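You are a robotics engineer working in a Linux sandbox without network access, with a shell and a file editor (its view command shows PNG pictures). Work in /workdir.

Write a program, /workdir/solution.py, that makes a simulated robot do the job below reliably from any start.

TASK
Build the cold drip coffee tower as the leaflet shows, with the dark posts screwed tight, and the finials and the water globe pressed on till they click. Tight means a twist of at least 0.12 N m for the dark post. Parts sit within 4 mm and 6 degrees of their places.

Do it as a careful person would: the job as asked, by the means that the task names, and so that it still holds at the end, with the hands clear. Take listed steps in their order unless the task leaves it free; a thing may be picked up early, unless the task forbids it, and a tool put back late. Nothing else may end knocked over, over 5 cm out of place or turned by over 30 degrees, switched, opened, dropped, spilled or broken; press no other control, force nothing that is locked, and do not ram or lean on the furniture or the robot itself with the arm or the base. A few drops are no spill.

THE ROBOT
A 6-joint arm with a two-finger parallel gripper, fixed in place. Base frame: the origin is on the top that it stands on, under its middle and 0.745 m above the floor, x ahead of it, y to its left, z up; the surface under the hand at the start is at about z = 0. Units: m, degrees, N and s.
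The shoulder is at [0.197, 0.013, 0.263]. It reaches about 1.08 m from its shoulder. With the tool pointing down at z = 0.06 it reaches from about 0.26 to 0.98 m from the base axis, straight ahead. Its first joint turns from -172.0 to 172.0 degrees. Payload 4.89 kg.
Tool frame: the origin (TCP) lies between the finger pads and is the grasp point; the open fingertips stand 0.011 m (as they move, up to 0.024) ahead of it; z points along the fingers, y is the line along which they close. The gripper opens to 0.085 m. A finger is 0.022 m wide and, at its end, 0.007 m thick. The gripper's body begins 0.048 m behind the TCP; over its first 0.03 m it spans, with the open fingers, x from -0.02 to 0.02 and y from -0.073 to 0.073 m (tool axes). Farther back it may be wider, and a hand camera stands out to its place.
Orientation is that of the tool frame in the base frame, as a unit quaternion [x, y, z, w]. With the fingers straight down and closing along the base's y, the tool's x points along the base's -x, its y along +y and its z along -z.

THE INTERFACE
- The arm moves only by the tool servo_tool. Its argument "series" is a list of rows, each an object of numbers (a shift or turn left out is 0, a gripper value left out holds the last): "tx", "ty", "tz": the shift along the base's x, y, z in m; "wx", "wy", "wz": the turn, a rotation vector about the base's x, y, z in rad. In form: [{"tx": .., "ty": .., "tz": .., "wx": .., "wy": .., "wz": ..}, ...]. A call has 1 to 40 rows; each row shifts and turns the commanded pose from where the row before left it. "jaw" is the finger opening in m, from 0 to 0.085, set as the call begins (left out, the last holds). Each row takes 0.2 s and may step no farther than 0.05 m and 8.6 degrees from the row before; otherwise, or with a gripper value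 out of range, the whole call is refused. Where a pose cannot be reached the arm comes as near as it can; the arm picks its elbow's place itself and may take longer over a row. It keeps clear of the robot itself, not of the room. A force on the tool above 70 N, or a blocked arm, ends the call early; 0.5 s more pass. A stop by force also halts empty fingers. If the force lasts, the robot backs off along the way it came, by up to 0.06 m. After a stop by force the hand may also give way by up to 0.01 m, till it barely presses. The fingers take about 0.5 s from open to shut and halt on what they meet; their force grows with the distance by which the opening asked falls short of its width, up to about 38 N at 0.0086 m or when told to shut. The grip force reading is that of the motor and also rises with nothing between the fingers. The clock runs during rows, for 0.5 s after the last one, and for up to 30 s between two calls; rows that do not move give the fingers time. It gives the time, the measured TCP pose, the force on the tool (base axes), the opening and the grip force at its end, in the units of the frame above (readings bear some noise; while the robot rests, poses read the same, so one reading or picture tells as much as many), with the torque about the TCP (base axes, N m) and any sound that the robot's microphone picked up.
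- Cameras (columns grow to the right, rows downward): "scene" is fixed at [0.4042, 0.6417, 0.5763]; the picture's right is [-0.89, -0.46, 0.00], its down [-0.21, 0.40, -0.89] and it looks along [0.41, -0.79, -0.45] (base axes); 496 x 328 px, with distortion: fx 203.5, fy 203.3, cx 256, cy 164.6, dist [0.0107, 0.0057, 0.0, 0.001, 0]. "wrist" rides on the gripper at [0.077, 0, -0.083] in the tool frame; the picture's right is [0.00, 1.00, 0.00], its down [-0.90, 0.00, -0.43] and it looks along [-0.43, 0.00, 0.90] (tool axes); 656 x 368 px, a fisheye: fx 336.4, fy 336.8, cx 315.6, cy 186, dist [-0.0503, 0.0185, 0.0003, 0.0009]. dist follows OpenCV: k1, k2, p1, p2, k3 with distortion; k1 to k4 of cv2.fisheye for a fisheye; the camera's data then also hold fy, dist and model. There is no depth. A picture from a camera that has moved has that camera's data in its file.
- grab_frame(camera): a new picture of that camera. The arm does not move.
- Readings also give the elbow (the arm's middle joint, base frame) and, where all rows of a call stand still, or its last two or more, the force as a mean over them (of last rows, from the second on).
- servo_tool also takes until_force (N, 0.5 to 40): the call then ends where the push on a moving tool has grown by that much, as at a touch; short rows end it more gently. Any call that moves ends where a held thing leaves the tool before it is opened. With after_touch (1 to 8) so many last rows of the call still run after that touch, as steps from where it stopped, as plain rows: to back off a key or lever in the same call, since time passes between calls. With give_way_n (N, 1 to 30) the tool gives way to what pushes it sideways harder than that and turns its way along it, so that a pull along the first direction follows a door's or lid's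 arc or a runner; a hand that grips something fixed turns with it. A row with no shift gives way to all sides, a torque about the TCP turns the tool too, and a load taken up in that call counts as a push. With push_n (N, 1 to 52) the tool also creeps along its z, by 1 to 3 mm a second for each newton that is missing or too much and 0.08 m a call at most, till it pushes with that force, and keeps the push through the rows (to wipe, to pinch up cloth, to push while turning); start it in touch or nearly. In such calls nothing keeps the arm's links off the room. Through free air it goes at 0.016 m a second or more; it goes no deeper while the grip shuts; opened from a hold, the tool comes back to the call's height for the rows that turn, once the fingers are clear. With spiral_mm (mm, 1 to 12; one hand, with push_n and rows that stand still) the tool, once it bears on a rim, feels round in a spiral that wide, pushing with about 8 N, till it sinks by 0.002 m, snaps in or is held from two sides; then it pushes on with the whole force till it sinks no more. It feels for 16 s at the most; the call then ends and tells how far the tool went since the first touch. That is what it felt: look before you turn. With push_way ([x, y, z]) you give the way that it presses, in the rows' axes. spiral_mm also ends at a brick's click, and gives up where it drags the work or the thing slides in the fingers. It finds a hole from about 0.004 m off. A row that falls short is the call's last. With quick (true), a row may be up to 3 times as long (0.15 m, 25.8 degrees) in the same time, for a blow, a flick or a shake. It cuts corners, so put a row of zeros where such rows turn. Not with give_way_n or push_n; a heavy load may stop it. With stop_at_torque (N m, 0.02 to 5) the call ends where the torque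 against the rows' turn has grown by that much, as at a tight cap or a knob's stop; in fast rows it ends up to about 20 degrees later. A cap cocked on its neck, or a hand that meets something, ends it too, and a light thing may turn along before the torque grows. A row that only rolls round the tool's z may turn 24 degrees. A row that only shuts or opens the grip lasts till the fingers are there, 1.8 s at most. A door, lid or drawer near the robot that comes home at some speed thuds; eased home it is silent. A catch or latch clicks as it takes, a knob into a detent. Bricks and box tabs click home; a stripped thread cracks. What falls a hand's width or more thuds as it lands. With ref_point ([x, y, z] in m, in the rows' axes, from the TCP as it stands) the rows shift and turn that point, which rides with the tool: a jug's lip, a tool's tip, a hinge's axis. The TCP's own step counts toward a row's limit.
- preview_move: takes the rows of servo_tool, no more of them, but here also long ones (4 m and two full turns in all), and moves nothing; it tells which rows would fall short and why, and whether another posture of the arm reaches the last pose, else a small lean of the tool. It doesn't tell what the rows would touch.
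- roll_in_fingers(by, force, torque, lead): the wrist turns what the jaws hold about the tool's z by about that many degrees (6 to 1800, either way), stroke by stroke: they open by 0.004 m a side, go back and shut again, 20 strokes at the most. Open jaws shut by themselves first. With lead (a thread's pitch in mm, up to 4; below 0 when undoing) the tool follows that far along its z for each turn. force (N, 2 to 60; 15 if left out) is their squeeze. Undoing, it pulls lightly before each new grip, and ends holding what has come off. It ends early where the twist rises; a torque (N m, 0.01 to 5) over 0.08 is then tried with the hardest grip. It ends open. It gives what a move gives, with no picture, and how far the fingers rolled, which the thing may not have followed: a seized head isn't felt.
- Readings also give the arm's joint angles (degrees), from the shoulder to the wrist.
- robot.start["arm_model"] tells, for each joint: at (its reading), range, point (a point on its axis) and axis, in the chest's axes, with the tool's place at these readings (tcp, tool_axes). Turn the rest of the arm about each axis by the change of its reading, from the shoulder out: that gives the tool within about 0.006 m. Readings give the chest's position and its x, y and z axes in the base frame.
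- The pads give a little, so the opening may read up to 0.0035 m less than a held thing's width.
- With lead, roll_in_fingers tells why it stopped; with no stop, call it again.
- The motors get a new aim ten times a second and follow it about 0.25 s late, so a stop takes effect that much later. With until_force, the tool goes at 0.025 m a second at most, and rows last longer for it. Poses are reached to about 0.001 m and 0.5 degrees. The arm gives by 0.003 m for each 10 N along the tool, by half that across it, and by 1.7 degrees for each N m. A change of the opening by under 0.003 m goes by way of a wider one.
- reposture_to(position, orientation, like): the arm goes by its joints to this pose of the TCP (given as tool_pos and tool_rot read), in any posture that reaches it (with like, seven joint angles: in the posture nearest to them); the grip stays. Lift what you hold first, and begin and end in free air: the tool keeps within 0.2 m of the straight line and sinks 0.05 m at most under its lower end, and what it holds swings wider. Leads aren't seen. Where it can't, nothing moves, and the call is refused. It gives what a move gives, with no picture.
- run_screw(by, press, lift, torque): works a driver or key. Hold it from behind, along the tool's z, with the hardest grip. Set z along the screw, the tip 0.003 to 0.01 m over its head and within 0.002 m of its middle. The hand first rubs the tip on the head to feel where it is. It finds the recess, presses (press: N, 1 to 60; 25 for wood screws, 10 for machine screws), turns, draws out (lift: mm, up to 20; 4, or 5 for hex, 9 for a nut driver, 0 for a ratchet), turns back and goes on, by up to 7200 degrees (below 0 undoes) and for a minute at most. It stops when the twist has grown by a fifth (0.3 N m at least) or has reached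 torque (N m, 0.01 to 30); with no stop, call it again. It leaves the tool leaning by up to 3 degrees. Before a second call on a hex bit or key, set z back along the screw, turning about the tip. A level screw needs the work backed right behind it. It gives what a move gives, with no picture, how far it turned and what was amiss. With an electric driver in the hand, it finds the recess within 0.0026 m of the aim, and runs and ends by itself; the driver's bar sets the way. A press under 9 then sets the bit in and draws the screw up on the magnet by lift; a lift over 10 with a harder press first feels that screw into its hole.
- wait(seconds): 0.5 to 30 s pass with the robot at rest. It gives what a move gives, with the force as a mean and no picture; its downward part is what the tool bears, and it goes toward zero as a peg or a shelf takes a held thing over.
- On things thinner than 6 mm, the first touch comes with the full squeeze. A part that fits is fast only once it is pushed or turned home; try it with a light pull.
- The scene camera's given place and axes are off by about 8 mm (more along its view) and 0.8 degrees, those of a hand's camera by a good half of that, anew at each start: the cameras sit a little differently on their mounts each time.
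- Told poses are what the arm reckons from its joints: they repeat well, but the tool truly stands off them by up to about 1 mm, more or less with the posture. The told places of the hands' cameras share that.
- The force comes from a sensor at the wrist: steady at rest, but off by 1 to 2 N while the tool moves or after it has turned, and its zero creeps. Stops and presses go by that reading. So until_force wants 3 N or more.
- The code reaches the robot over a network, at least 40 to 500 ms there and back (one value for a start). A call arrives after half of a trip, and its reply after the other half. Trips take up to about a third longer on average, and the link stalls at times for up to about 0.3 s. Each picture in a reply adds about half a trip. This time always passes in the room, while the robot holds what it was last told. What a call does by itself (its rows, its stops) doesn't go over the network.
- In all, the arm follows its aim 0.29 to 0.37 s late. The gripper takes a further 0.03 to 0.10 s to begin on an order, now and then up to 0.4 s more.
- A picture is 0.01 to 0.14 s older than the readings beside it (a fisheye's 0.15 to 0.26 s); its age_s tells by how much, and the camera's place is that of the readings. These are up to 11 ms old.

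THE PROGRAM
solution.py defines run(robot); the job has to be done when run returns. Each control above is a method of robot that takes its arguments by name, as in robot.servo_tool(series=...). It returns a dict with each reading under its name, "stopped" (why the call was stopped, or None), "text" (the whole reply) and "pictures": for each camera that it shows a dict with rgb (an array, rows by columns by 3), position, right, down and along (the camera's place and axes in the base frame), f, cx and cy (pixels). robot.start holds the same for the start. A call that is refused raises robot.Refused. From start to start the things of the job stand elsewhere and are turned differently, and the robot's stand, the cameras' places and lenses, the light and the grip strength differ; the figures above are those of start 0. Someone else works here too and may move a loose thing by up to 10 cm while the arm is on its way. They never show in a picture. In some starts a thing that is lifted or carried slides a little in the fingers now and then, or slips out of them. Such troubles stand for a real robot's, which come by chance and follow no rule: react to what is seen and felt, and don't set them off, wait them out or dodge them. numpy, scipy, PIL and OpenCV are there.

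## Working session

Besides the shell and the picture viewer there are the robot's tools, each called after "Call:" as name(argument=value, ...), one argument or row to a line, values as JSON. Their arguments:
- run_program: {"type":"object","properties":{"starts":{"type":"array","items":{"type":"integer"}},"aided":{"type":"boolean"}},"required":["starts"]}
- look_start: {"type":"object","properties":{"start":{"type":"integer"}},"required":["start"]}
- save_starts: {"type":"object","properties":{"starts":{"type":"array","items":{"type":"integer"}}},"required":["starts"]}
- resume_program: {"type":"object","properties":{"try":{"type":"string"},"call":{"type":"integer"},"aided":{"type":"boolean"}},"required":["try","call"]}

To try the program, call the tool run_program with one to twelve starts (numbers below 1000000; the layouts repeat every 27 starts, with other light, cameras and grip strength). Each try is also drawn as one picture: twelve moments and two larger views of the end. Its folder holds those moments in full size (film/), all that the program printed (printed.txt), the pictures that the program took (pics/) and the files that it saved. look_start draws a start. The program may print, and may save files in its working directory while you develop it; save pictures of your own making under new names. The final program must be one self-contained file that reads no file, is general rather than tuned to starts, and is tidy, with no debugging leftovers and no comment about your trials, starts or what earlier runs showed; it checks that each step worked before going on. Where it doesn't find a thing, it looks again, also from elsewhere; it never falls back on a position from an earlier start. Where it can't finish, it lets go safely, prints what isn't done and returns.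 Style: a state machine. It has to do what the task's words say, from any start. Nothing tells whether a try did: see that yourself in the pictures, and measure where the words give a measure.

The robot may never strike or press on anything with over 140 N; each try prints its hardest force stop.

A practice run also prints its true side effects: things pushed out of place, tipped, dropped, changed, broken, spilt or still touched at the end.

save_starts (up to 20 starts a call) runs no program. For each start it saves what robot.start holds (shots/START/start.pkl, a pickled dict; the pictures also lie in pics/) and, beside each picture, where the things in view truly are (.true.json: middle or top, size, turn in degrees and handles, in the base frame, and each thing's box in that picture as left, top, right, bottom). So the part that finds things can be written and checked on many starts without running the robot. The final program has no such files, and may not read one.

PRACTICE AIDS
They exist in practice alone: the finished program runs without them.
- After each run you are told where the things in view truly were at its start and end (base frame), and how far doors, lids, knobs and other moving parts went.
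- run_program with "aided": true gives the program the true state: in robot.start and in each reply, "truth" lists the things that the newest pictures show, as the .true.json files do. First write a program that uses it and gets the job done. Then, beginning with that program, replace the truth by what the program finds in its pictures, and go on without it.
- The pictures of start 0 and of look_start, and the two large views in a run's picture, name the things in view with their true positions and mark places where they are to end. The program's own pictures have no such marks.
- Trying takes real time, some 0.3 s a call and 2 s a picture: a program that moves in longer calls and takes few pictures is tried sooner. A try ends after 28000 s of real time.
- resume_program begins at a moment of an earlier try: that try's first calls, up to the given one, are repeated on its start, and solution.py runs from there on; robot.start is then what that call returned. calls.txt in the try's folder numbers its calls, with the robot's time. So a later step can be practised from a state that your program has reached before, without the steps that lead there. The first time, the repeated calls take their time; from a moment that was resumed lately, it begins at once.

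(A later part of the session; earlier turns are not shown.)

```bash
cd /workdir; cat src/f_job.py
```

```text
# ---------------------------------------------------------------- the job

class State(Enum):
    SURVEY = auto()
    CALIBRATE = auto()
    CHART = auto()
    INSPECT = auto()
    CHOOSE = auto()
    APPROACH = auto()
    NUDGE = auto()
    GRASP = auto()
    CARRY = auto()
    PARK = auto()
    SET_DOWN = auto()
    AIM = auto()
    INSERT = auto()
    SCREW = auto()
    RELEASE = auto()
    CHECK = auto()
    RECOVER = auto()
    LEAVE = auto()
    DONE = auto()


def survey_poses(attempt):
    """Poses along the table, which runs aslant in front of the robot; each attempt has others."""
    across, height, yaw, tilt = [(0.39, 0.37, -135, -10), (0.3, 0.37, -45, -15), (0.5, 0.33, -100, -10)][attempt % 3]
    return [Pose(polar(-45, along) + polar(45, across) + height * UP, attitude(yaw, tilt))
            for along in (0.14, 0.29, 0.44, 0.59, 0.74)]


def calibration_poses(base):
    return [Pose(base.pose.p - polar(yaw, back) + height * UP, attitude(yaw, tilt)) for yaw, tilt, height, back in
            ((-160, 0, 0.2, 0), (-115, 22, 0.2, 0.06), (-70, 0, 0.17, -0.01), (10, 0, 0.29, 0.02), (70, 0, 0.19, 0))]


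class TowerJob:
    """The state machine: each state is a method that returns the next state."""
    MOST_SETBACKS = 30
    MOST_LOOKS = 5
    TIGHT = 0.2
    # The sideways offsets at which a part is tried on its seat, with a fresh aim before each round.
    ROUNDS = [[np.zeros(3), *polar(np.arange(first, 360, step), radius * MM)]
              for radius, first, step in ((1.0, 30, 60), (1.7, 0, 40), (2.6, 15, 30))]

    def __init__(self, robot):
        self.robot = robot
        self.arm = Arm(robot)
        self.world = World()
        self.lowest = 0.3
        self.views = []
        self.site = None
        self.inspected = []
        self.looks_in_vain = 0
        self.setbacks = 0
        self.transfer = None
        self.stand = None
        self.load = None
        self.round = 0
        self.may_doubt = True

    def run(self):
        state = State.SURVEY
        while state is not State.DONE:
            try:
                state = getattr(self, state.name.lower())()
            except (Setback, self.robot.Refused) as trouble:
                print(f'{state.name}: {trouble}')
                self.note(trouble)
                state = State.DONE if state is State.LEAVE else State.RECOVER
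        if self.world.done < len(STEPS):
            print('Not done:', ', '.join(kind for kind, _ in STEPS[self.world.done:]))
        else:
            print('The tower is built.')

    # ---- helpers

    @property
    def part(self):
        return PARTS[self.transfer.thing.kind]

    @property
    def hopeless(self):
        return self.setbacks > self.MOST_SETBACKS or self.looks_in_vain > self.MOST_LOOKS

    @property
    def grip(self):
        return Grasp(self.load.pose.inverse(), self.transfer.grasp.width)

    def note(self, trouble):
        self.setbacks += 1
        if getattr(trouble, 'thing', None):
            self.site = trouble.thing.middle * [1, 1, 0]
            self.world.unsure.append(trouble.thing)
        if getattr(trouble, 'snag', None):
            self.world.snags.append(trouble.snag)

    def held(self, tool):
        return self.load.at(tool @ self.load.pose)

    def body(self):
        return Body(self.world.things(), self.world.snags, self.arm.width, self.load)

    def travel(self, goal):
        route = self.body().route(self.arm.aim, goal, self.lowest)
        if route is None:
            raise Setback('there is no clear way')
        for pose in route:
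            try:
                self.arm.go(pose, 0.03 if self.load else 0.04)
            finally:
                self.check_grip()

    def rise(self):
        self.arm.go(self.body().column(self.arm.aim)[:5][-1])

    def check_grip(self):
        if self.load and self.arm.width < self.transfer.grasp.width - 0.005:
            lost, self.load = self.held(self.arm.pose), None
            raise Setback(f'the {lost.kind} is not in the fingers', lost)

    def check_table(self, view):
        """Calls for a survey, once for each step, where a loose part has left its place."""
        gone = self.world.gone(view, [self.held(view.tool)] if self.load else []) if self.may_doubt else []
        if gone:
            self.may_doubt = False
            raise Setback(f'the {gone[0].kind} is no longer where it was', gone[0])

    def sight(self, thing, view):
        """Corrects a loose part's pose by a view from close by, and returns that correction."""
        near, far = (locate(thing, [view], self.world.things(), spread) for spread in (2.5, 8))
        found = far if far.score > near.score + 0.15 else near
        if found.score < (PARTS[thing.kind].shows if self.may_doubt else Part.shows):
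            self.may_doubt = False
            raise Setback(f'the {thing.kind} is not seen as it was', thing)
        thing.pose = found.motion @ thing.pose
        return found.motion

    def look_from(self, poses):
        """A view from each pose, or from above it where things are in the way."""
        views = []
        for pose in poses:
            column = [pose.shifted(rise * UP) for rise in (0, 0.03, 0.06, 0.1)]
            clear = np.flatnonzero(self.body().clearance(column, floor=self.lowest) > 0.015)
            if len(clear):
                self.travel(column[clear[0]])
                views.append(self.arm.look())
                if self.load:
                    views[-1].mask(thing_balls(self.held(views[-1].tool))[:, :3])
        return views

    def worth_a_look(self, site):
        return len(self.inspected) < 4 and all(np.linalg.norm(site - seen) > 0.06 for seen in self.inspected)

    def not_found(self, what):
        self.looks_in_vain += 1
        print(f'Not found: {what}')
        return State.RECOVER

    # ---- states

    def survey(self):
        """Takes pictures all along the table."""
        if not self.load and self.arm.width < 0.08:
            self.arm.set_jaw(0.085)
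        posts_about = any('post' in kind for kind, _ in STEPS[self.world.done:])
        self.lowest = max(self.lowest, 0.15 if posts_about else Body.CRUISE)
        self.views, self.inspected = self.look_from(survey_poses(self.looks_in_vain)), []
        return State.CHART if self.world.leaflet else State.CALIBRATE

    def calibrate(self):
        """Measures the camera's mount, and the base with its studs, from close by."""
        chart = Chart(self.views)
        leaflet = chart.leaflet()
        base = max(chart.upright('base', 1, []), key=lambda thing: thing.score, default=None)
        if leaflet is None or base is None or base.score < 0.5:
            return self.not_found('the base and the leaflet')
        self.world.others, self.lowest = [leaflet], 0.13
        close = self.look_from(calibration_poses(base))
        self.arm.mount = measure_mount(self.views + close, base)
        for view in self.views + close:
            view.correct(self.arm.mount)
        if not self.world.find_tower(Chart(self.views + close)):
            return self.not_found('the studs of the base')
        self.world.leaflet = Chart(self.views).leaflet() or leaflet
        return State.CHART

    def chart(self):
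        """Finds everything in the pictures; what is unsure or missing is looked at closely, or from elsewhere."""
        missing = self.world.update(self.views, self.load, self.site)
        self.world.unsure = [thing for thing in self.world.unsure if self.worth_a_look(thing.middle)]
        if self.world.unsure or (missing and self.site is not None and self.worth_a_look(self.site)):
            self.inspected.append(self.world.unsure[0].middle if self.world.unsure else self.site)
            return State.INSPECT
        if 'base' in missing or (missing and self.looks_in_vain < 2):
            return self.not_found(', '.join(missing))
        if self.site is None:
            self.site = self.world.base.middle
        self.lowest = 0.0
        return State.CARRY if self.load else State.CHOOSE

    def inspect(self):
        """Adds pictures of one site from close by."""
        self.views += self.look_from(self.world.close_up_poses(self.inspected[-1], self.body(), self.lowest))
        return State.CHART

    def choose(self):
        """Settles which part is moved next, and how."""
        if self.world.done == len(STEPS) or self.hopeless:
            return State.LEAVE
        if self.looks_in_vain > 2:
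            self.world.clutter.height, self.world.snags = 0.035, []
        self.transfer = self.world.next_transfer()
        if self.transfer is None:
            return self.not_found(f'the {STEPS[self.world.done][0]}, or a way to grip it')
        self.looks_in_vain = self.round = 0
        self.setbacks += self.transfer.spot is not None
        return State.APPROACH

    def approach(self):
        """Brings the open hand above the part, and measures its place from there."""
        thing, grasp = self.transfer.thing, self.transfer.grasp
        self.stand = self.world.pick_stand(thing, grasp, self.world.things(thing)).tool
        self.arm.set_jaw(grasp.opening)
        self.travel(self.stand.shifted(hover_height(thing.kind) * UP))
        view = self.arm.look()
        motion = self.sight(thing, view)
        self.check_table(view)
        if np.linalg.norm(motion(self.stand.p) - self.stand.p) > 0.008:
            return State.CHOOSE
        self.stand = motion @ self.stand
        return State.NUDGE if self.transfer.strokes else State.GRASP

    def nudge(self):
        """Moves a lying part a little way under the fingertips."""
        thing, above = self.transfer.thing, self.stand.shifted(0.01 * UP)
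        for stroke in self.transfer.strokes:
            self.arm.settle(above)
            if self.arm.feel(self.stand.shifted(-0.005 * UP), 3) > 0.011:
                raise Setback(f'the fingers met something on their way to the {thing.kind}', thing, self.stand)
            self.arm.wipe(stroke, 4)
            self.arm.go(above.shifted(stroke), 0.003)
        thing.pose = self.transfer.spot
        self.arm.go(self.arm.aim.shifted((hover_height(thing.kind) - 0.01) * UP))
        return State.CHECK

    def grasp(self):
        """Closes the fingers on the part, and measures how it sits in them."""
        thing, grasp = self.transfer.thing, self.transfer.grasp
        self.arm.go(self.stand.shifted((hover_height(thing.kind) - 0.012) * UP))
        if self.arm.feel(self.stand, 6, 0.005) > 0.002:
            raise Setback(f'the fingers met something on their way to the {thing.kind}', thing, self.stand)
        self.arm.set_jaw(0)
        view = self.arm.look()
        pivot = view.tool((0, 0, fingertip_advance(grasp.width)))
        spread = 2 if grasp.skew else 1
        turning = {'rz': spread} if thing.shape.symmetry or thing.lying else {}
        leaning_over = {'ry': 0.6} if 'post' in thing.kind else {}
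        twists = freedoms(turn('z', view.tool.yaw), x=spread, y=spread, **turning, **leaning_over)
        guesses = [thing.at(thing.pose.twisted(np.r_[0, 0, 0, 0, 0, np.radians(angle)], pivot))
                   for angle in np.linspace(0, grasp.skew, 1 + abs(grasp.skew) // 6)]
        found, guess = max(((fit([guess], [view], twists, self.world.things(thing), pivot), guess)
                            for guess in guesses), key=lambda trial: trial[0].score)
        if abs(self.arm.width - grasp.width) > 0.004 or found.score < World.ABSENT:
            self.arm.set_jaw(grasp.opening)
            raise Setback(f'the fingers did not close on the {thing.kind} as they should', thing, self.stand)
        self.load = thing.at(view.tool.inverse() @ found.motion @ guess.pose)
        self.world.loose.remove(thing)
        self.arm.sounds.clear()
        return State.CARRY

    def carry(self):
        """Takes the part to a little above its seat, or above its spot on the table."""
        things = self.world.things()
        if self.transfer.spot:
            stand, gap = self.world.pick_stand(self.load.at(self.transfer.spot), self.grip, things), 0
        else:
            stand, gap = self.world.seat_stand(self.world.done, self.grip, things), self.part.entry * MM
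        if stand is None:
            print(f'There is no room to put the {self.load.kind} where it was to go')
            self.setbacks += 1
            return State.RECOVER if self.hopeless else State.PARK
        self.stand = stand.tool
        self.travel(self.stand.shifted((gap + World.LOOK_GAP) * UP))
        return State.SET_DOWN if self.transfer.spot else State.AIM

    def park(self):
        """Finds a spot on the table for the held part, to grip it anew from there."""
        spot = self.world.parking(self.held(self.arm.pose), self.grip)
        if spot is None:
            raise Setback(f'there is no room for the {self.load.kind} on the table')
        self.transfer.spot = spot
        return State.CARRY

    def set_down(self):
        """Lowers the part till it bears on the table."""
        view = self.arm.look()
        self.check_table(view)
        spot = self.transfer.spot = self.stand @ self.load.pose
        self.load = follow_load(self.load, view, self.round > 0)
        self.stand = spot @ self.load.pose.inverse()
        self.arm.go(self.stand.shifted(World.LOOK_GAP * UP))
        if self.arm.feel(self.stand.shifted(-0.005 * UP), 4) > 0.02:
            raise Setback(f'something is in the way of the {self.load.kind}')
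        self.check_grip()
        return State.RELEASE

    def aim(self):
        """Measures both the part and its seat in one picture."""
        view = self.arm.look()
        self.check_grip()
        self.load = follow_load(self.load, view, self.round > 0)
        seat = self.world.find_seat(view, self.held(view.tool))
        if seat is None:
            raise Setback('the tower is not where it was')
        yaw, symmetry = self.held(view.tool).pose.yaw, self.load.shape.symmetry
        spare = wrap(yaw - seat.yaw, symmetry) if symmetry else 0
        self.stand = standing(seat.p, yaw - spare) @ self.load.pose.inverse()
        return State.INSERT

    def insert(self):
        """Tries the part gently on its seat and round it, till it goes down all the way or clicks."""
        entry, clicks = self.part.entry * MM, self.part.joint == 'clicks'
        for offset in self.ROUNDS[self.round]:
            home = self.stand.shifted(offset)
            self.arm.settle(home.shifted((entry + 0.003) * UP))
            short = self.arm.feel(home.shifted(-0.005 * UP), 5) - 0.005
            if -0.003 < short < entry - 0.0025 and (short > 0.0015 or clicks):
                short = self.arm.feel(home.shifted(-0.012 * UP), 18 if clicks else 10) - 0.012
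            self.check_grip()
            if ('snap' in self.arm.sounds) if clicks else (abs(short) < 0.003):
                return State.SCREW if self.part.joint == 'screws' else State.RELEASE
            self.arm.go(home.shifted((entry + 0.003) * UP), 0.01)
            if short < 0:
                break
        self.arm.go(self.stand.shifted((entry + World.LOOK_GAP) * UP), 0.01)
        self.round += 1
        if self.round < len(self.ROUNDS):
            return State.AIM
        print(f'The {self.load.kind} does not go in')
        self.setbacks += 3
        return State.PARK

    def screw(self):
        """Turns the post till it is tight; one that jams early is undone and set on anew."""
        load, self.load, turned = self.load, None, 0
        for _ in range(3):
            tight, rolled = self.arm.screw(1800, self.TIGHT)
            turned += rolled
            if tight and turned > 540:
                return State.RELEASE
            if tight:
                self.arm.screw(-turned - 360, 2 * self.TIGHT)
                break
        self.arm.set_jaw(0)
        self.load = load
        raise Setback('the post does not get tight as it should')

    def release(self):
        """Opens the fingers a little, and draws them off upward."""
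        thing = self.transfer.thing
        if self.load:
            thing.pose, self.load = self.held(self.arm.pose).pose, None
            self.arm.set_jaw(self.arm.width + (0.006 if thing.kind == 'filter' else 0.012))
        if self.transfer.spot:
            thing.pose = self.transfer.spot.shifted((thing.pose.p - self.transfer.spot.p) * [1, 1, 0])
            self.world.loose.append(thing)
        else:
            self.world.done += 1
            self.may_doubt, self.world.snags = True, []
        self.arm.go(self.arm.aim.shifted(0.02 * UP), 0.008)
        self.arm.go(self.arm.aim.shifted((hover_height(thing.kind) - 0.02) * UP), 0.02)
        return State.CHECK

    def check(self):
        """Looks whether the part has stayed where it was put."""
        thing, view = self.transfer.thing, self.arm.look()
        if self.transfer.spot:
            self.sight(thing, view)
        elif not (self.world.follow_tower([view]) and self.world.top_shows([view])):
            seat = self.world.seat(self.world.done - 1)
            views = self.look_from(self.world.close_up_poses(seat.middle, self.body(), self.lowest))
            if not self.world.follow_tower(views, 3):
                raise Setback('the tower is not where it was')
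            if not self.world.top_shows(views):
                self.world.done -= 1
                raise Setback(f'the {thing.kind} is not in its seat', seat)
        self.check_table(view)
        return State.CHOOSE

    def recover(self):
        """Backs off upward, to look afresh or else to give up with an empty hand."""
        if self.setbacks > self.MOST_SETBACKS + 5:
            return State.LEAVE
        self.check_grip()
        self.rise()
        if not self.hopeless:
            return State.SURVEY
        return State.PARK if self.load else State.LEAVE

    def leave(self):
        """Takes the hand clear; what it still holds is first lowered onto whatever is below."""
        if self.load:
            self.arm.feel(self.arm.aim.shifted(-self.held(self.arm.aim).pose.p[2] * UP), 4, 0.005)
            self.arm.set_jaw(self.arm.width + 0.012)
            self.load = None
        self.rise()
        return State.DONE


def run(robot):
    TowerJob(robot).run()
```

```bash
cd /workdir; sed -n 1,310p src/d_planning.py
```

```text
# ---------------------------------------------------------------- keeping clear

SHOULDER = np.array([0.06, 0.0, 0.263])
UPPER_ARM, FOREARM = 0.425, 0.392
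PEDESTAL = Thing('pedestal', standing(SHOULDER * [1, 1, 0]))


def attitude(yaw, tilt=0.0):
    """The tool's axes with the fingers down, then tilted forward along the yaw."""
    return turn('ZY', [yaw, -tilt]) @ np.diag([-1.0, 1.0, -1.0])


def posture(places, axes):
    """For tool poses: the centres of balls along the arm, the last joint's angle, and the reach to spare."""
    wrist3 = places - 0.242 * axes[:, :, 2]
    radius = np.hypot(*(wrist3 - SHOULDER)[:, :2].T)
    swing = heading(wrist3 - SHOULDER) - np.degrees(np.arcsin(np.minimum(0.134 / radius, 1)))
    left = polar(swing + 90)
    onward = unit(np.cross(axes[:, :, 2], left))
    span = wrist3 - 0.1 * onward - 0.134 * left - SHOULDER
    length = np.linalg.norm(span, axis=1, keepdims=True)
    along = (UPPER_ARM ** 2 - FOREARM ** 2 + length ** 2) / (2 * length)
    elbow = along * unit(span) + np.sqrt(np.maximum(UPPER_ARM ** 2 - along ** 2, 0)) * np.cross(unit(span), left)
    balls = [share * elbow + 0.138 * left for share in np.linspace(0.5, 1, 5)]
    balls += [elbow + side * left for side in (0.027, 0.08)]
    balls += [elbow + share * (span - elbow) + 0.007 * left for share in np.linspace(0.1, 1, 9)]
    balls += [span + side * left for side in (-0.013, 0.05, 0.09, 0.134)]
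    balls += [span + 0.134 * left + share * onward for share in (0.05, 0.11)]
    roll = np.degrees(np.arctan2((axes[:, :, 1] * onward).sum(1), -(axes[:, :, 0] * onward).sum(1)))
    spare = np.min([0.815 - length[:, 0], length[:, 0] - 0.162, (174 - np.abs(roll)) * MM,
                    (span * polar(swing)).sum(1) - 0.122, 0.9 - np.abs((axes[:, :, 2] * left).sum(1))], axis=0)
    return SHOULDER + np.stack(balls, 1), roll, spare


ARM_RADII = np.r_[[0.07] * 7, [0.055] * 15]
PALM = MM * np.array([(0, 0, -72, 27), (0, 0, -110, 49), (0, 0, -155, 49), (0, 0, -200, 52), (0, 0, -260, 55),
                      (85, 0, -100, 45)])


def hand_balls(width):
    """Balls (x, y, z, radius) round the fingers' ends, and round the rest of the hand and its camera."""
    pad, tip = width / 2 / MM, fingertip_advance(width) / MM
    ends = [(x, pad + 3.5, tip - back, 6.5) for x in (-7, 0, 7) for back in (4, 12, 20)]
    ends += [(x, pad + 8, tip - 28, 11) for x in (-5, 5)]
    rest = [(x, y, z, radius) for x in (-7, 7) for y, z, radius in
            ((pad + 16, tip - 48, 19), (pad / 2 + 32, tip / 2 - 67, 21), (48, -87, 25))]
    ends, rest = (MM * np.vstack([balls, np.multiply(balls, [1, -1, 1, 1])]) for balls in (ends, rest))
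    return ends, np.vstack([rest, PALM])


def thing_balls(thing):
    """Balls that together cover a thing."""
    across = np.arange(-6, 7) * 0.014
    levels = np.linspace(0.004, thing.shape.height - 0.004, 1 + int(thing.shape.height / 0.014))
    points = thing.pose(list(itertools.product(across, across, levels)))
    depths = -thing.distance(points)
    points = points[(depths > -0.002) & (depths < 0.016)]
    return np.c_[points, np.full(len(points), 0.012)]


class Body:
    """The robot, with an opening and perhaps a load (in the tool's axes), among things.

    It also keeps away from snags, the poses at which it has met something unforeseen.
    """
    FAR = 0.04
    CRUISE = 0.09

    def __init__(self, things, snags, width, load=None):
        self.things, self.snags = things, snags
        ends, rest = hand_balls(width)
        self.balls = np.vstack([ends, rest, *([thing_balls(load)] if load else [])])
        self.ends, self.hand = len(ends), len(ends) + len(rest)

    def clearance(self, poses, touching=None, floor=0.0, reserve=0.008):
        """The room round the robot at each pose, below zero where it can't be with some reach in reserve.

        With a list of things that are being worked at, the load isn't counted, nor are the
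        fingers' ends against these things and the table.
        """
        places, axes = np.array([pose.p for pose in poses]), np.array([pose.R for pose in poses])
        links, _, spare = posture(places, axes)
        balls = self.balls if touching is None else self.balls[:self.hand]
        centres = np.concatenate([places[:, None] + balls[:, :3] @ axes.transpose(0, 2, 1), links], 1)
        radii = np.broadcast_to(np.r_[balls[:, 3], ARM_RADII], centres.shape[:2])
        gaps = centres[..., 2] - radii
        gaps[:, :len(balls)] -= floor
        if touching is not None:
            gaps[:, :self.ends] = self.FAR
        for thing in [PEDESTAL, Mounting(), *self.things]:
            near = np.linalg.norm(centres - thing.middle, axis=2) < thing.extent + radii + self.FAR
            near[:, :self.ends] &= thing not in (touching or ())
            near[:, len(balls):] &= thing is not PEDESTAL
            if near.any():
                gaps[near] = np.minimum(gaps[near], thing.distance(centres[near]) - radii[near])
        room = np.minimum(gaps.min(1), self.FAR)
        for snag in self.snags:
            apart = np.linalg.norm(places - snag.p, axis=1) + 0.07 * np.linalg.norm(axes - snag.R, axis=(1, 2))
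            room = np.minimum(room, apart - 0.015)
        return np.where(spare > reserve, room, -1.0)

    def column(self, foot):
        """Poses straight above this one, as far up as the robot can go."""
        poses = [foot.shifted(rise * UP) for rise in (0, 0.02, 0.04, 0.06, 0.09, 0.12, 0.15, 0.19, 0.24, 0.3)]
        room = self.clearance(poses, (), reserve=0.002)
        blocked = np.flatnonzero(room[1:] < max(min(room[0], 0), -0.5) - 0.003)
        return poses[:blocked[0] + 1] if len(blocked) else poses

    def route(self, start, goal, lowest):
        """Poses to go through: up from the start, across, and down to the goal; None if there is no way.

        Where it can, it goes across above the lowest height, and high enough to clear any loose part.
        """
        ups, downs = self.column(start), self.column(goal)
        poses = ups + downs + stations(start, goal)
        places = np.array([pose.p for pose in poses])
        turns = np.array([Rotation.from_matrix(pose.R).as_quat() for pose in poses])
        lengths = (np.linalg.norm(places[:, None] - places, axis=2) + 0.04
                   + 0.1 * np.arccos(np.minimum(np.abs(turns @ turns.T), 1)))
        upright = np.zeros(lengths.shape, bool)
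        upright[0, :len(ups)] = upright[len(ups):len(ups) + len(downs), len(ups)] = True
        for floor, margin in ((max(lowest, self.CRUISE), 0.02), (lowest, 0.02), (lowest, 0.008),
                              (lowest / 3, 0.008), (0.0, 0.008), (0.0, 0.0)):
            room = np.r_[margin, self.clearance(poses[1:], floor=floor, reserve=0.002)]
            links = np.where(np.outer(room >= margin, room >= margin) | upright, lengths, 0)
            sure = upright.copy()
            for _ in range(400):
                before = dijkstra(links, indices=0, return_predecessors=True)[1]
                path = [len(ups)]
                while path[0] > 0:
                    path.insert(0, before[path[0]])
                if path[0] < 0:
                    break
                doubtful = [leg for leg in zip(path, path[1:]) if not sure[leg]]
                if not doubtful:
                    return [poses[index] for index in path[1:]]
                a, b = max(doubtful, key=lambda leg: lengths[leg])
                if self.clearance(between(poses[a], poses[b], 0.015, 6), floor=floor, reserve=0.002).min() >= margin:
                    sure[a, b] = sure[b, a] = True
                else:
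                    links[a, b] = links[b, a] = 0
        return None


def between(start, goal, step, degrees):
    """Poses at even steps from after the start up to the goal."""
    twist = start.twist_to(goal)
    count = int(max(np.linalg.norm(twist[:3]) / step, np.degrees(np.linalg.norm(twist[3:])) / degrees)) + 1
    return [start.twisted(twist * (index + 1) / count, start.p) for index in range(count)]


def stations(start, goal, count=80):
    """Poses strewn about the way from start to goal, turned the way round that the wrist allows."""
    ends = np.array([start.p, goal.p])
    axes = np.array([start.R, goal.R])
    yaws = heading(axes[:, :, 1]) - 90
    tilts = np.degrees(np.arctan2(-axes[:, 2, 0], -axes[:, 2, 2]))
    wound = heading(ends - SHOULDER) - posture(ends, axes)[1]
    yaws = wound + wrap(yaws - wound)
    chance = np.random.default_rng(0)
    poses = []
    for wild, share in itertools.product((False, True), np.linspace(0, 1, count)):
        weights = np.array([1 - share, share])
        aside = chance.normal(0, 0.13 if wild else 0.06, 3) * [1, 1, 0] + chance.uniform(0, 0.28) * UP
        yaw, tilt = weights @ yaws + wild * chance.normal(0, 25), weights @ tilts * (1 - wild * chance.random())
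        poses.append(Pose(weights @ ends + aside, attitude(yaw, tilt)))
    return poses


# ---------------------------------------------------------------- the parts and their places

@dataclass
class Part:
    """How a kind of part is gripped and where it sits (mm)."""
    width: float        # between the fingers
    low: float          # the fingertips stay so far above its foot
    band: float         # the height of the middle of what they grip
    seat: float         # the height of its foot in the tower
    entry: float        # how deep it goes onto or into its mate
    mate: str
    joint: str = 'rests'
    outer: bool = False
    rests: float = 0    # the lean at which it is laid down, if it has a good one
    shows: float = 0.3  # its outline fits at least so well from close by


PARTS = {
    'dark post': Part(22, 64, 83, 28, 7, 'studs', 'screws', outer=True, rests=90),
    'carafe': Part(44, 59.5, 68, 24, 5, 'base'),
    'ring plate': Part(68, 1.8, 6, 116, 26, 'dark post'),
    'glass': Part(51, 47, 60, 118, 8, 'ring plate'),
    'filter': Part(10, 37, 42, 130, 58, 'glass'),
    'dish': Part(54, 7, 12, 181, 7, 'glass'),
    'pale post': Part(18.5, 76, 94, 126, 16, 'dark post', outer=True, rests=90),
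    'valve plate': Part(68, 1.8, 6, 230, 20, 'pale post'),
    'finial': Part(17.5, 2, 8, 240.5, 10, 'pale post', 'clicks', outer=True, rests=90, shows=0.7),
    'valve': Part(28, 30, 34.5, 210, 30, 'valve plate', rests=68, shows=0.5),
    'globe': Part(52, 65, 72, 249, 13, 'valve plate', 'clicks'),
    'lid': Part(17.5, 18.5, 24, 322, 7, 'globe'),
}

# The leaflet's steps: a kind of part, and its pose on the base.
STEPS = [(kind, standing(polar(corner, POST_CIRCLE * part.outer) * MM + part.seat * MM * UP))
         for kind, part in PARTS.items() for corner in CORNERS[:3 if part.outer else 1]]


@dataclass
class Grasp:
    hand: Pose          # the tool in the part's axes
    width: float
    cost: float = 0.0
    skew: int = 0       # the closing fingers turn the part by so many degrees
    spare: float = 0.022

    @property
    def opening(self):
        return min(self.width + self.spare + abs(self.skew) * 0.7 * MM, 0.079)


def upright_grasps(kind, to_mount):
    part = PARTS[kind]

    def grasp(spot, yaw, tilt, width, cost, skew=0):
        axes = attitude(yaw + skew, tilt)
        tip = (part.low + 11 * abs(np.sin(np.radians(tilt)))) * MM
        band = max(part.band * MM, tip + 0.002)
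        ahead = (band - tip) / np.cos(np.radians(tilt)) - fingertip_advance(width * MM)
        place = np.array([spot * MM, 0, band]) + ahead * axes[:, 2]
        return Grasp(Pose(place, axes), width * MM, cost + abs(tilt) / 16 + 0.05 * (tilt < 0) + abs(skew) / 10, skew)

    if 'plate' in kind:
        found = [grasp(9, 0, 0, part.width, 0), grasp(9, 180, 0, part.width, 0.3)]
        if not to_mount:
            found += [grasp(spot, yaw, tilt, 26, 0.5 + spot / 100) for spot in (44, 54, 62)
                      for yaw in (0, 180) for tilt in range(-42, 43, 6)]
            found += [grasp(58, yaw, tilt if yaw else -tilt, 26, 1, skew)
                      for yaw in (0, 180) for skew in (-24, -12, 12, 24) for tilt in (24, 30, 36)]
    else:
        most = 56 if not to_mount else 0 if part.joint == 'screws' else 16 if kind == 'valve' else 24
        found = [grasp(0, 0, tilt, part.width, 0) for tilt in range(-min(most, 24), most + 1, 8)]
    return found


def lying_grasps(thing, purpose):
    """The hand comes aslant, so that the fingertips clear both what the part lies on and its foot."""
    part, down, post = PARTS[thing.kind], -thing.pose.R[2], 'post' in thing.kind
    if purpose == 'mount' and thing.kind in ('dark post', 'filter'):
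        return
    least, most = {'mount': (-46, 46), 'stand': (-80, 48), 'lay': (-135, 135)}[purpose]
    lowest = {'mount': 0, 'stand': part.low - 14, 'lay': part.band - 8}[purpose] * (post or thing.kind == 'glass')
    ways = itertools.product(range(-66, 37, 6), (1, -1), (0, -10, 10, -20, 20) if purpose == 'lay' else (0,),
                             np.linspace(0, lowest, 1 + int(lowest / 15)), (1.2, 3.5)[:1 + post])
    for tilt, side, roll, lower, gap in ways:
        slant, spare = tilt + side * thing.pose.lean, 8 if purpose == 'lay' else 14
        axes, middle = turn('z', roll) @ attitude(90 - 90 * side, slant), (part.band - lower) * UP
        tip = middle + 6 * axes[:, 2]
        tip[2] = max(tip[2], part.low - lower - 12 * (thing.kind == 'filter') + 11 * abs(axes[2, 0]))
        corner = np.abs(down @ axes[:, :2]) @ [11, (part.width + spare) / 2 + 7]
        tip -= down * max((tip - middle) @ down + corner + gap - part.width / 2, 0)
        hand = Pose(tip * MM - fingertip_advance(part.width * MM) * axes[:, 2], axes)
        if least < slant < most and (roll == 0 or abs(tilt) < 20 and (tip - middle) @ axes[:, 2] > 1):
            cost = abs(slant) / 25 * (purpose != 'lay') + (tilt / 70) ** 2 + abs(roll) / 20 + lower / 50
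            if (thing.distance(thing.pose(hand(PALM[:2, :3]))) > PALM[:2, 3]).all():
                yield Grasp(hand, part.width * MM, cost, spare=spare * MM)


def top_touches(thing, offset):
    """Shut fingertips on top of a lying part, set off so far to its left; the most upright first."""
    skin = thing.pose(thing.shape.edges[:, :3])
    top = skin[skin[:, 2] > skin[:, 2].max() - MM].mean(0)
    radius = top[2] - thing.pose(thing.pose.local(top) * UP)[2]
    leans = sorted(itertools.product((0, -12, 12, -24, 24), (0, -15, 15, -30, 30)), key=np.linalg.norm)
    for lean, yaw in itertools.product(leans, (90, -90)):
        axes = turn('ZXY', [thing.pose.yaw, *lean]) @ attitude(yaw)
        aside = offset - radius * np.sin(np.radians(lean[0]))
        tip = top + aside * thing.pose.R[:, 1] + 7 * MM * abs(axes[2, 1]) * UP
        hand = thing.pose.inverse() @ Pose(tip - fingertip_advance(0) * axes[:, 2], axes)
        yield Grasp(hand, 0.0, np.linalg.norm(lean) / 25, spare=0.0)


def grasps(thing, purpose):
    """The ways to hold a part in order to 'mount' it, or to 'stand' or 'lay' it elsewhere; the best first."""
    found = lying_grasps(thing, purpose) if thing.lying else upright_grasps(thing.kind, purpose == 'mount')
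    return sorted(found, key=lambda grasp: grasp.cost)


@dataclass
class Stand:
    """A pose of the tool at a part, and how good it is."""
    tool: Pose
    merit: float


def best_stand(part, grasp, body, rise, touching=()):
    """The best turn of a grasp round a part, with room to come and go from that far above; or None."""
    turns = [0] if part.lying else np.arange(0, 360, part.shape.symmetry or 10)
    tools = [part.pose @ standing((0, 0, 0), angle) @ grasp.hand for angle in turns]
    room = body.clearance(tools + [tool.shifted(rise * UP) for tool in tools], touching).reshape(2, -1).min(0)
    roll = posture(np.array([tool.p for tool in tools]), np.array([tool.R for tool in tools]))[1]
    merits = np.where(room >= 0, 80 * np.minimum(room, 0.007) + 15 * np.minimum(room, 0.03) - 0.4 * np.abs(roll) / 180, -np.inf)
    return Stand(tools[merits.argmax()], merits.max()) if room.max() >= 0 else None


def hover_height(kind):
    """How far above its grasp the open hand is clear of a part, and sees it well."""
    return max(SHAPES[kind].height - PARTS[kind].low * MM + 0.022, 0.05)
```

```bash
cd /workdir; sed -n 311,609p src/d_planning.py
```

```text
@dataclass
class Transfer:
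    """A part, how to grip it, and the spot where it is to go (None: the tower); or the strokes that nudge it there."""
    thing: Thing
    grasp: Grasp
    merit: float
    spot: Pose = None
    strokes: tuple = ()


class World:
    """What is known of the table: the base and the steps done on it, loose parts, and other things."""
    LOOK_GAP = 0.022
    ABSENT = 0.25

    def __init__(self):
        self.leaflet = None
        self.base = None
        self.done = 0
        self.loose = []
        self.unsure = []
        self.snags = []
        self.others = []
        self.ground = None
        self.clutter = None
        self.first_clutter = None

    def seat(self, step):
        kind, pose = STEPS[step]
        return Thing(kind, self.base.pose @ pose)

    def tower(self, steps=None):
        if self.base is None:
            return []
        built = [self.seat(step) for step in range(self.done if steps is None else steps)]
        built = [thing.at(thing.pose.shifted(-THREAD_DEPTH * UP)) if thing.kind == 'dark post' else thing
                 for thing in built]
        return [self.base, Thing('studs', self.base.pose), *built]

    def things(self, but=None):
        return [thing for thing in self.tower() + self.loose + self.others if thing is not but]

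    def things_at(self, step, but):
        """The things that will be about when that step is due."""
        later = {kind for kind, _ in STEPS[step:]}
        return (self.tower(step) + self.others
                + [thing for thing in self.loose if thing.kind in later and thing is not but])

    def follow_tower(self, views, spread=2):
        """Corrects the base's pose by the tower's solid parts; returns whether they showed there."""
        tower = self.tower()
        found = fit([thing for thing in tower if not thing.shape.clear], views,
                    freedoms(x=spread, y=spread, rz=spread), tower + self.loose, self.base.pose.p)
        if found.score > 0.35:
            self.base.pose = found.motion @ self.base.pose
        return found.score > 0.35

    def find_seat(self, view, held):
        """The pose of the seat that is due, by the parts it lies on; None if the tower isn't there."""
        self.loose.append(held)
        shown = self.follow_tower([view])
        self.loose.remove(held)
        seat, things = self.seat(self.done), self.tower() + [held]
        mates = [thing for thing in things if thing.kind == PARTS[seat.kind].mate]
        mates = [mate for mate in mates if mate.distance(seat.pose.p) < 0.003] or mates
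        twists = freedoms(x=0.7, y=0.7, **({'rz': 0.7} if len(mates) > 1 or mates[0].shape.symmetry else {}))
        return fit(mates, [view], twists, things, seat.pose.p).motion @ seat.pose if shown else None

    def find_tower(self, chart):
        """Looks for the tower all over the table, at every turn; returns whether it showed."""
        base = max(chart.upright('base', 1, []), key=lambda thing: thing.score, default=None)
        if base is None or base.score < 0.55:
            return False
        trials = []
        for yaw in range(0, 360 if self.done else 120, 8):
            self.base = base.at(standing(base.pose.p, yaw))
            tower = self.tower()
            marks = [thing for thing in tower if thing.kind in ('studs', 'dark post', 'pale post', 'finial')]
            found = fit(marks, chart.views, freedoms(x=0.5, y=0.5, rz=2), tower, base.pose.p)
            trials.append((found.score, found.motion @ self.base.pose))
        score, self.base.pose = max(trials, key=lambda trial: trial[0])
        return score > 0.3

    def gone(self, view, held=()):
        """The loose parts that should show well in a view but don't."""
        things = self.things() + list(held)
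        near = [thing for thing in self.loose if np.linalg.norm(thing.middle - view.camera.p) < 0.45]
        fits = [(thing, locate(thing, [view], things, 2)) for thing in near]
        return [thing for thing, found in fits if found.score < self.ABSENT
                and found.points > 0.6 * len(thing.shape.contour(thing.pose.local(view.camera.p))[0])]

    def top_shows(self, views):
        """Whether the part that was mounted last is seen in its seat."""
        tower = self.tower()
        solid = [thing for thing in tower if not thing.shape.clear]
        found = fit(tower[-1:], views, freedoms(x=1, y=1, z=1), solid)
        return found.score > self.ABSENT

    def update(self, views, load, site):
        """Finds the tower, the parts still needed and whatever else is about; returns the kinds not found.

        With the site of a mishap, parts may also have tumbled, and those found anew count as unsure.
        """
        chart = Chart(views)
        if not self.follow_tower(views, 3) and not self.find_tower(chart):
            return ['base']
        known, before = self.tower() + [self.leaflet], self.things()
        wanted = [kind for kind, _ in STEPS[self.done:]] + ['rack', 'block']
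        if load:
            wanted.remove(load.kind)
        found, fresh = [], []
        for thing in self.loose + self.others:
            if thing.kind in wanted and thing not in self.unsure:
                again = locate(thing, views, before, 2)
                if again.score > self.ABSENT + 0.08 or not again.points:
                    found.append(thing.at(again.motion @ thing.pose))
                    wanted.remove(thing.kind)
        large = [kind for kind in wanted if SHAPES[kind].symmetry or kind == 'block']
        for kinds in (large, [kind for kind in wanted if kind not in large]):
            for thing in chart.choose(kinds, known + found + fresh, site, self.first_clutter):
                fresh.append(thing)
                wanted.remove(thing.kind)
        self.ground, self.clutter = chart.ground(known + found + fresh)
        self.loose = [thing for thing in found + fresh if thing.kind in PARTS]
        self.others = [self.leaflet, self.clutter] + [thing for thing in found + fresh if thing.kind not in PARTS]
        if site is None:
            self.first_clutter = self.clutter
        else:
            self.unsure = [thing for thing in fresh if thing.kind in MARKS]
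        return wanted

    def close_up_poses(self, site, body, lowest):
        """Up to four poses, far apart, from which the camera has a clear view of a site."""
        axes = [attitude(yaw, tilt) for yaw in range(0, 360, 30) for tilt in (-15, 0, 12)]
        poses = [Pose(site - R @ CAMERA_MOUNT((0, 0, back)), R) for R in axes for back in (0.24, 0.31)]
        eyes = np.array([pose(CAMERA_MOUNT.p) for pose in poses])
        sights = site + (eyes - site)[:, None] * np.linspace(0.2, 1, 30)[:, None]
        hidden = support(sights, self.tower() + [self.leaflet]).min(1) < 0.01
        merits = np.where(body.clearance(poses, floor=lowest) > 0.015, -0.1 * hidden, -np.inf)
        merits -= np.linalg.norm(eyes - site, axis=1)
        apart, chosen = np.full(len(poses), 0.15), []
        while len(chosen) < 4 and np.isfinite(merits.max()):
            best = np.argmax(merits + 2 * apart)
            chosen.append(poses[best])
            apart = np.minimum(apart, np.linalg.norm(eyes - eyes[best], axis=1))
            merits[apart < 0.04] = -np.inf
        return sorted(chosen, key=lambda pose: wrap(pose.yaw - heading(pose.p - SHOULDER)))

    def pick_stand(self, thing, grasp, things):
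        body = Body(things, self.snags, grasp.opening)
        return best_stand(thing, grasp, body, hover_height(thing.kind), () if grasp.width else things)

    def seat_stand(self, step, grasp, things):
        seat = self.seat(step)
        part = PARTS[seat.kind]
        mates = [thing for thing in things if thing.distance(thing_balls(seat)[:, :3]).min() < 0.006]
        rise = max(part.entry * MM + self.LOOK_GAP, hover_height(seat.kind))
        return best_stand(seat, grasp, Body(things, self.snags, grasp.width + 0.012), rise, mates)

    def mounting(self, thing, step, things):
        """The best way to take a part from where it is to its seat, or None."""
        best = None
        for grasp in grasps(thing, 'mount'):
            if best and best.merit > 2 - grasp.cost:
                break
            pick = self.pick_stand(thing, grasp, things)
            place = pick and self.seat_stand(step, grasp, things)
            if place and (best is None or pick.merit + place.merit - grasp.cost > best.merit):
                best = Transfer(thing, grasp, pick.merit + place.merit - grasp.cost)
        return best

    def free_spots(self, thing, lying=False):
        """Poses on the table where a part would have room, upright or on its side, the handiest first."""
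        cells = np.array(list(itertools.product(np.arange(0.24, 0.9, 0.015), np.arange(-0.5, 0.45, 0.015), [0])))
        cells = cells[(np.abs(np.linalg.norm(cells - PEDESTAL.pose.p, axis=1) - 0.6) < 0.26)
                      & (Chart.at(self.ground, cells) > 0.025)]
        lean = lying * (PARTS[thing.kind].rests or (thing.pose.lean if thing.lying else 90))
        balls = np.array([(x, y, z, radius) for x, y, radius, bottom, top in thing.shape.hull
                          for z in np.linspace(bottom, top, 3 if lying else 1)])
        spots = []
        for yaw in range(0, 360, 45) if lying else range(0, thing.shape.symmetry or 1, 20):
            rest = leaning((0, 0, 0), yaw, lean)
            rest = rest.shifted(-lying * rest(thing.shape.edges[:, :3])[:, 2].min() * UP)
            points = cells[:, None] + rest(balls[:, :3]) * [1, 1, 0] + 0.008 * UP
            room = np.min([other.distance(points) for other in self.things(thing)], axis=0)
            room = (np.minimum(room, Chart.at(self.ground, points) + 0.01) - balls[:, 3]).min(1)
            way = np.linalg.norm(cells - thing.pose.p, axis=1) + np.linalg.norm(cells - self.base.pose.p, axis=1)
            spots += [(length - 12 * min(gap, 0.05), rest.shifted(cell))
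                      for length, gap, cell in zip(way, room, cells) if gap > 0.025]
        chosen = []
        for _, pose in sorted(spots, key=lambda spot: spot[0]):
            if all(np.linalg.norm(pose.p - other.p) > 0.04 or abs(pose.yaw - other.yaw) > 25 for other in chosen):
                chosen.append(pose)
                yield pose

    def picks(self, thing, purpose, things, most=None):
        """The ways to take a part up, the best first."""
        stands = [(self.pick_stand(thing, grasp, things), grasp) for grasp in grasps(thing, purpose)[:most]]
        ways = [Transfer(thing, grasp, stand.merit - grasp.cost) for stand, grasp in stands if stand]
        return sorted(ways, key=lambda way: -way.merit)

    def shifting(self, thing, step):
        """A way to move a part now to a spot from which it can be mounted in its turn, or None.

        A lying part is laid where it is handier if it can't be stood up at once; so is the valve,
        which hardly stands on its tip.
        """
        now, then = self.things(thing), self.things_at(step, thing)
        purposes = ['stand'] if not thing.lying else ['lay', 'stand'] if thing.kind == 'valve' else ['stand', 'lay']
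        for purpose in purposes:
            picks, best = self.picks(thing, purpose, now)[:5], None
            for spot in itertools.islice(self.free_spots(thing, purpose == 'lay'), 50 if picks else 0):
                there = thing.at(spot)
                later = self.mounting(there, step, then)
                if purpose == 'lay' and not later and thing.kind != 'valve':
                    later = next(iter(self.picks(there, 'stand', now, 8)), None)
                for pick in picks if later else ():
                    put = self.pick_stand(there, pick.grasp, now)
                    if put and (best is None or pick.merit + put.merit + later.merit > best.merit + 0.15):
                        best = Transfer(thing, pick.grasp, pick.merit + put.merit + later.merit, spot)
            if best:
                return best
        return None

    def may_slide(self, thing, *legs):
        """Whether a part stays on the table, and meets nothing, when it is shifted by these legs in turn."""
        corners = np.cumsum([0 * UP, *legs], axis=0)
        path = thing_balls(thing)[:, :3] + np.linspace(corners[:-1], corners[1:], 9).reshape(-1, 1, 3)
        gaps = np.min([other.distance(path) for other in self.things(thing)], axis=(0, 2))
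        return gaps.min() > min(gaps[0] - 0.003, 0.005) and Chart.at(self.ground, path[-1]).min() > 0

    def nudging(self, thing):
        """The first leg of a way to drag a lying part along, and roll it aside, till the fingers get round it."""
        things, left = self.things(thing), thing.pose.R[:, 1]
        ways = itertools.product(np.arange(-4, 5) * 0.025, np.arange(-3, 4) * 0.0165)
        for dragged, rolled in sorted(ways, key=lambda way: abs(way[0]) + 2 * abs(way[1]))[1:]:
            drag, roll = polar(thing.pose.yaw, dragged), rolled * left
            if self.may_slide(thing, drag, roll) and self.picks(thing.at(thing.pose.shifted(drag + roll)), 'lay', things):
                strokes = (drag,) if dragged else (0.011 * unit(roll), 0.022 * unit(roll))
                ends = [thing, thing.at(thing.pose.shifted(strokes[-1]))]
                for touch in top_touches(thing, 0 if dragged else 0.004 * np.sign(rolled)):
                    stands = [self.pick_stand(end, touch, things) for end in ends]
                    if all(stand and stand.merit > 0.2 for stand in stands):
                        return Transfer(thing, touch, 0, thing.pose.shifted(sum(strokes) / len(strokes)), strokes)
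        return None

    def drawing_near(self, thing):
        """A way to drag a plate that lies too far off for a grip toward the robot, or None."""
        way, things = unit((PEDESTAL.pose.p - thing.pose.p) * [1, 1, 0]), self.things(thing)
        if 'plate' not in thing.kind or np.linalg.norm(thing.pose.p - PEDESTAL.pose.p) < 1:
            return None
        edge = max(thing.pose(polar(CORNERS, POST_CIRCLE * MM) + thing.shape.height * UP), key=way.dot) + 0.006 * way
        for tilt, swing, side, aside in itertools.product((36, 42, 48, 54), (0, -20, 15), (1, -1), (0, -30, 30)):
            axes = attitude(heading(-way) + swing, tilt) @ turn('z', 90 * side)
            tool = Pose(edge + axes @ (0, 0.007 * side, -fingertip_advance(0)), axes)
            stroke = polar(heading(way) + aside, 0.05)
            touch = Grasp(thing.pose.inverse() @ tool, 0.0, spare=0.0)
            if self.pick_stand(thing, touch, things) and self.may_slide(thing, stroke):
                return Transfer(thing, touch, 0, thing.pose.shifted(stroke), (stroke,))
        return None

    def freeing(self, thing, last_steps):
        """A way to shift a part that can't be mounted as it is, or else a neighbour that is in its way."""
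        near = sorted((other for other in self.loose if other is not thing and other.distance(thing.middle) < 0.12),
                      key=lambda other: other.distance(thing.middle))
        shift, purpose = self.shifting(thing, self.done), 'lay' if thing.lying else 'stand'
        for count in range(1, 0 if shift or self.picks(thing, purpose, self.things(thing)) else len(near) + 1):
            if self.picks(thing, purpose, [other for other in self.things(thing) if other not in near[:count]]):
                shift = self.shifting(near[count - 1], last_steps[near[count - 1].kind])
                break
        return shift or (self.nudging(thing) if thing.lying else self.drawing_near(thing))

    def parking(self, held, grasp):
        """A spot where a held part can be put down, if possible one to mount it from; or None."""
        things = self.things()
        for lying in (False, True)[:1 + (held.kind in MARKS)]:
            spots = [spot for spot in itertools.islice(self.free_spots(held, lying), 30)
                     if self.pick_stand(held.at(spot), grasp, things)]
            handy = (spot for spot in spots if self.mounting(held.at(spot), self.done, things))
            if spots:
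                return next(handy, spots[0])
        return None

    def next_transfer(self):
        """First fetches parts that couldn't be mounted from where they are; else sees to the step that is due."""
        last_steps = {kind: step for step, (kind, _) in enumerate(STEPS) if step >= self.done}
        due = STEPS[self.done][0]
        for thing in self.loose:
            step = last_steps[thing.kind]
            then = [other for other in self.things_at(step, thing) if other.kind != thing.kind or other not in self.loose]
            if thing.kind != due and not self.mounting(thing, step, then):
                shift = self.shifting(thing, step) or self.drawing_near(thing)
                if shift:
                    return shift
        ready = [thing for thing in self.loose if thing.kind == due]
        ways = [self.mounting(thing, self.done, self.things(thing)) for thing in ready]
        if any(ways):
            return max(filter(None, ways), key=lambda way: way.merit - np.linalg.norm(way.thing.pose.p))
        return next(filter(None, (self.freeing(thing, last_steps) for thing in ready)), None)
```

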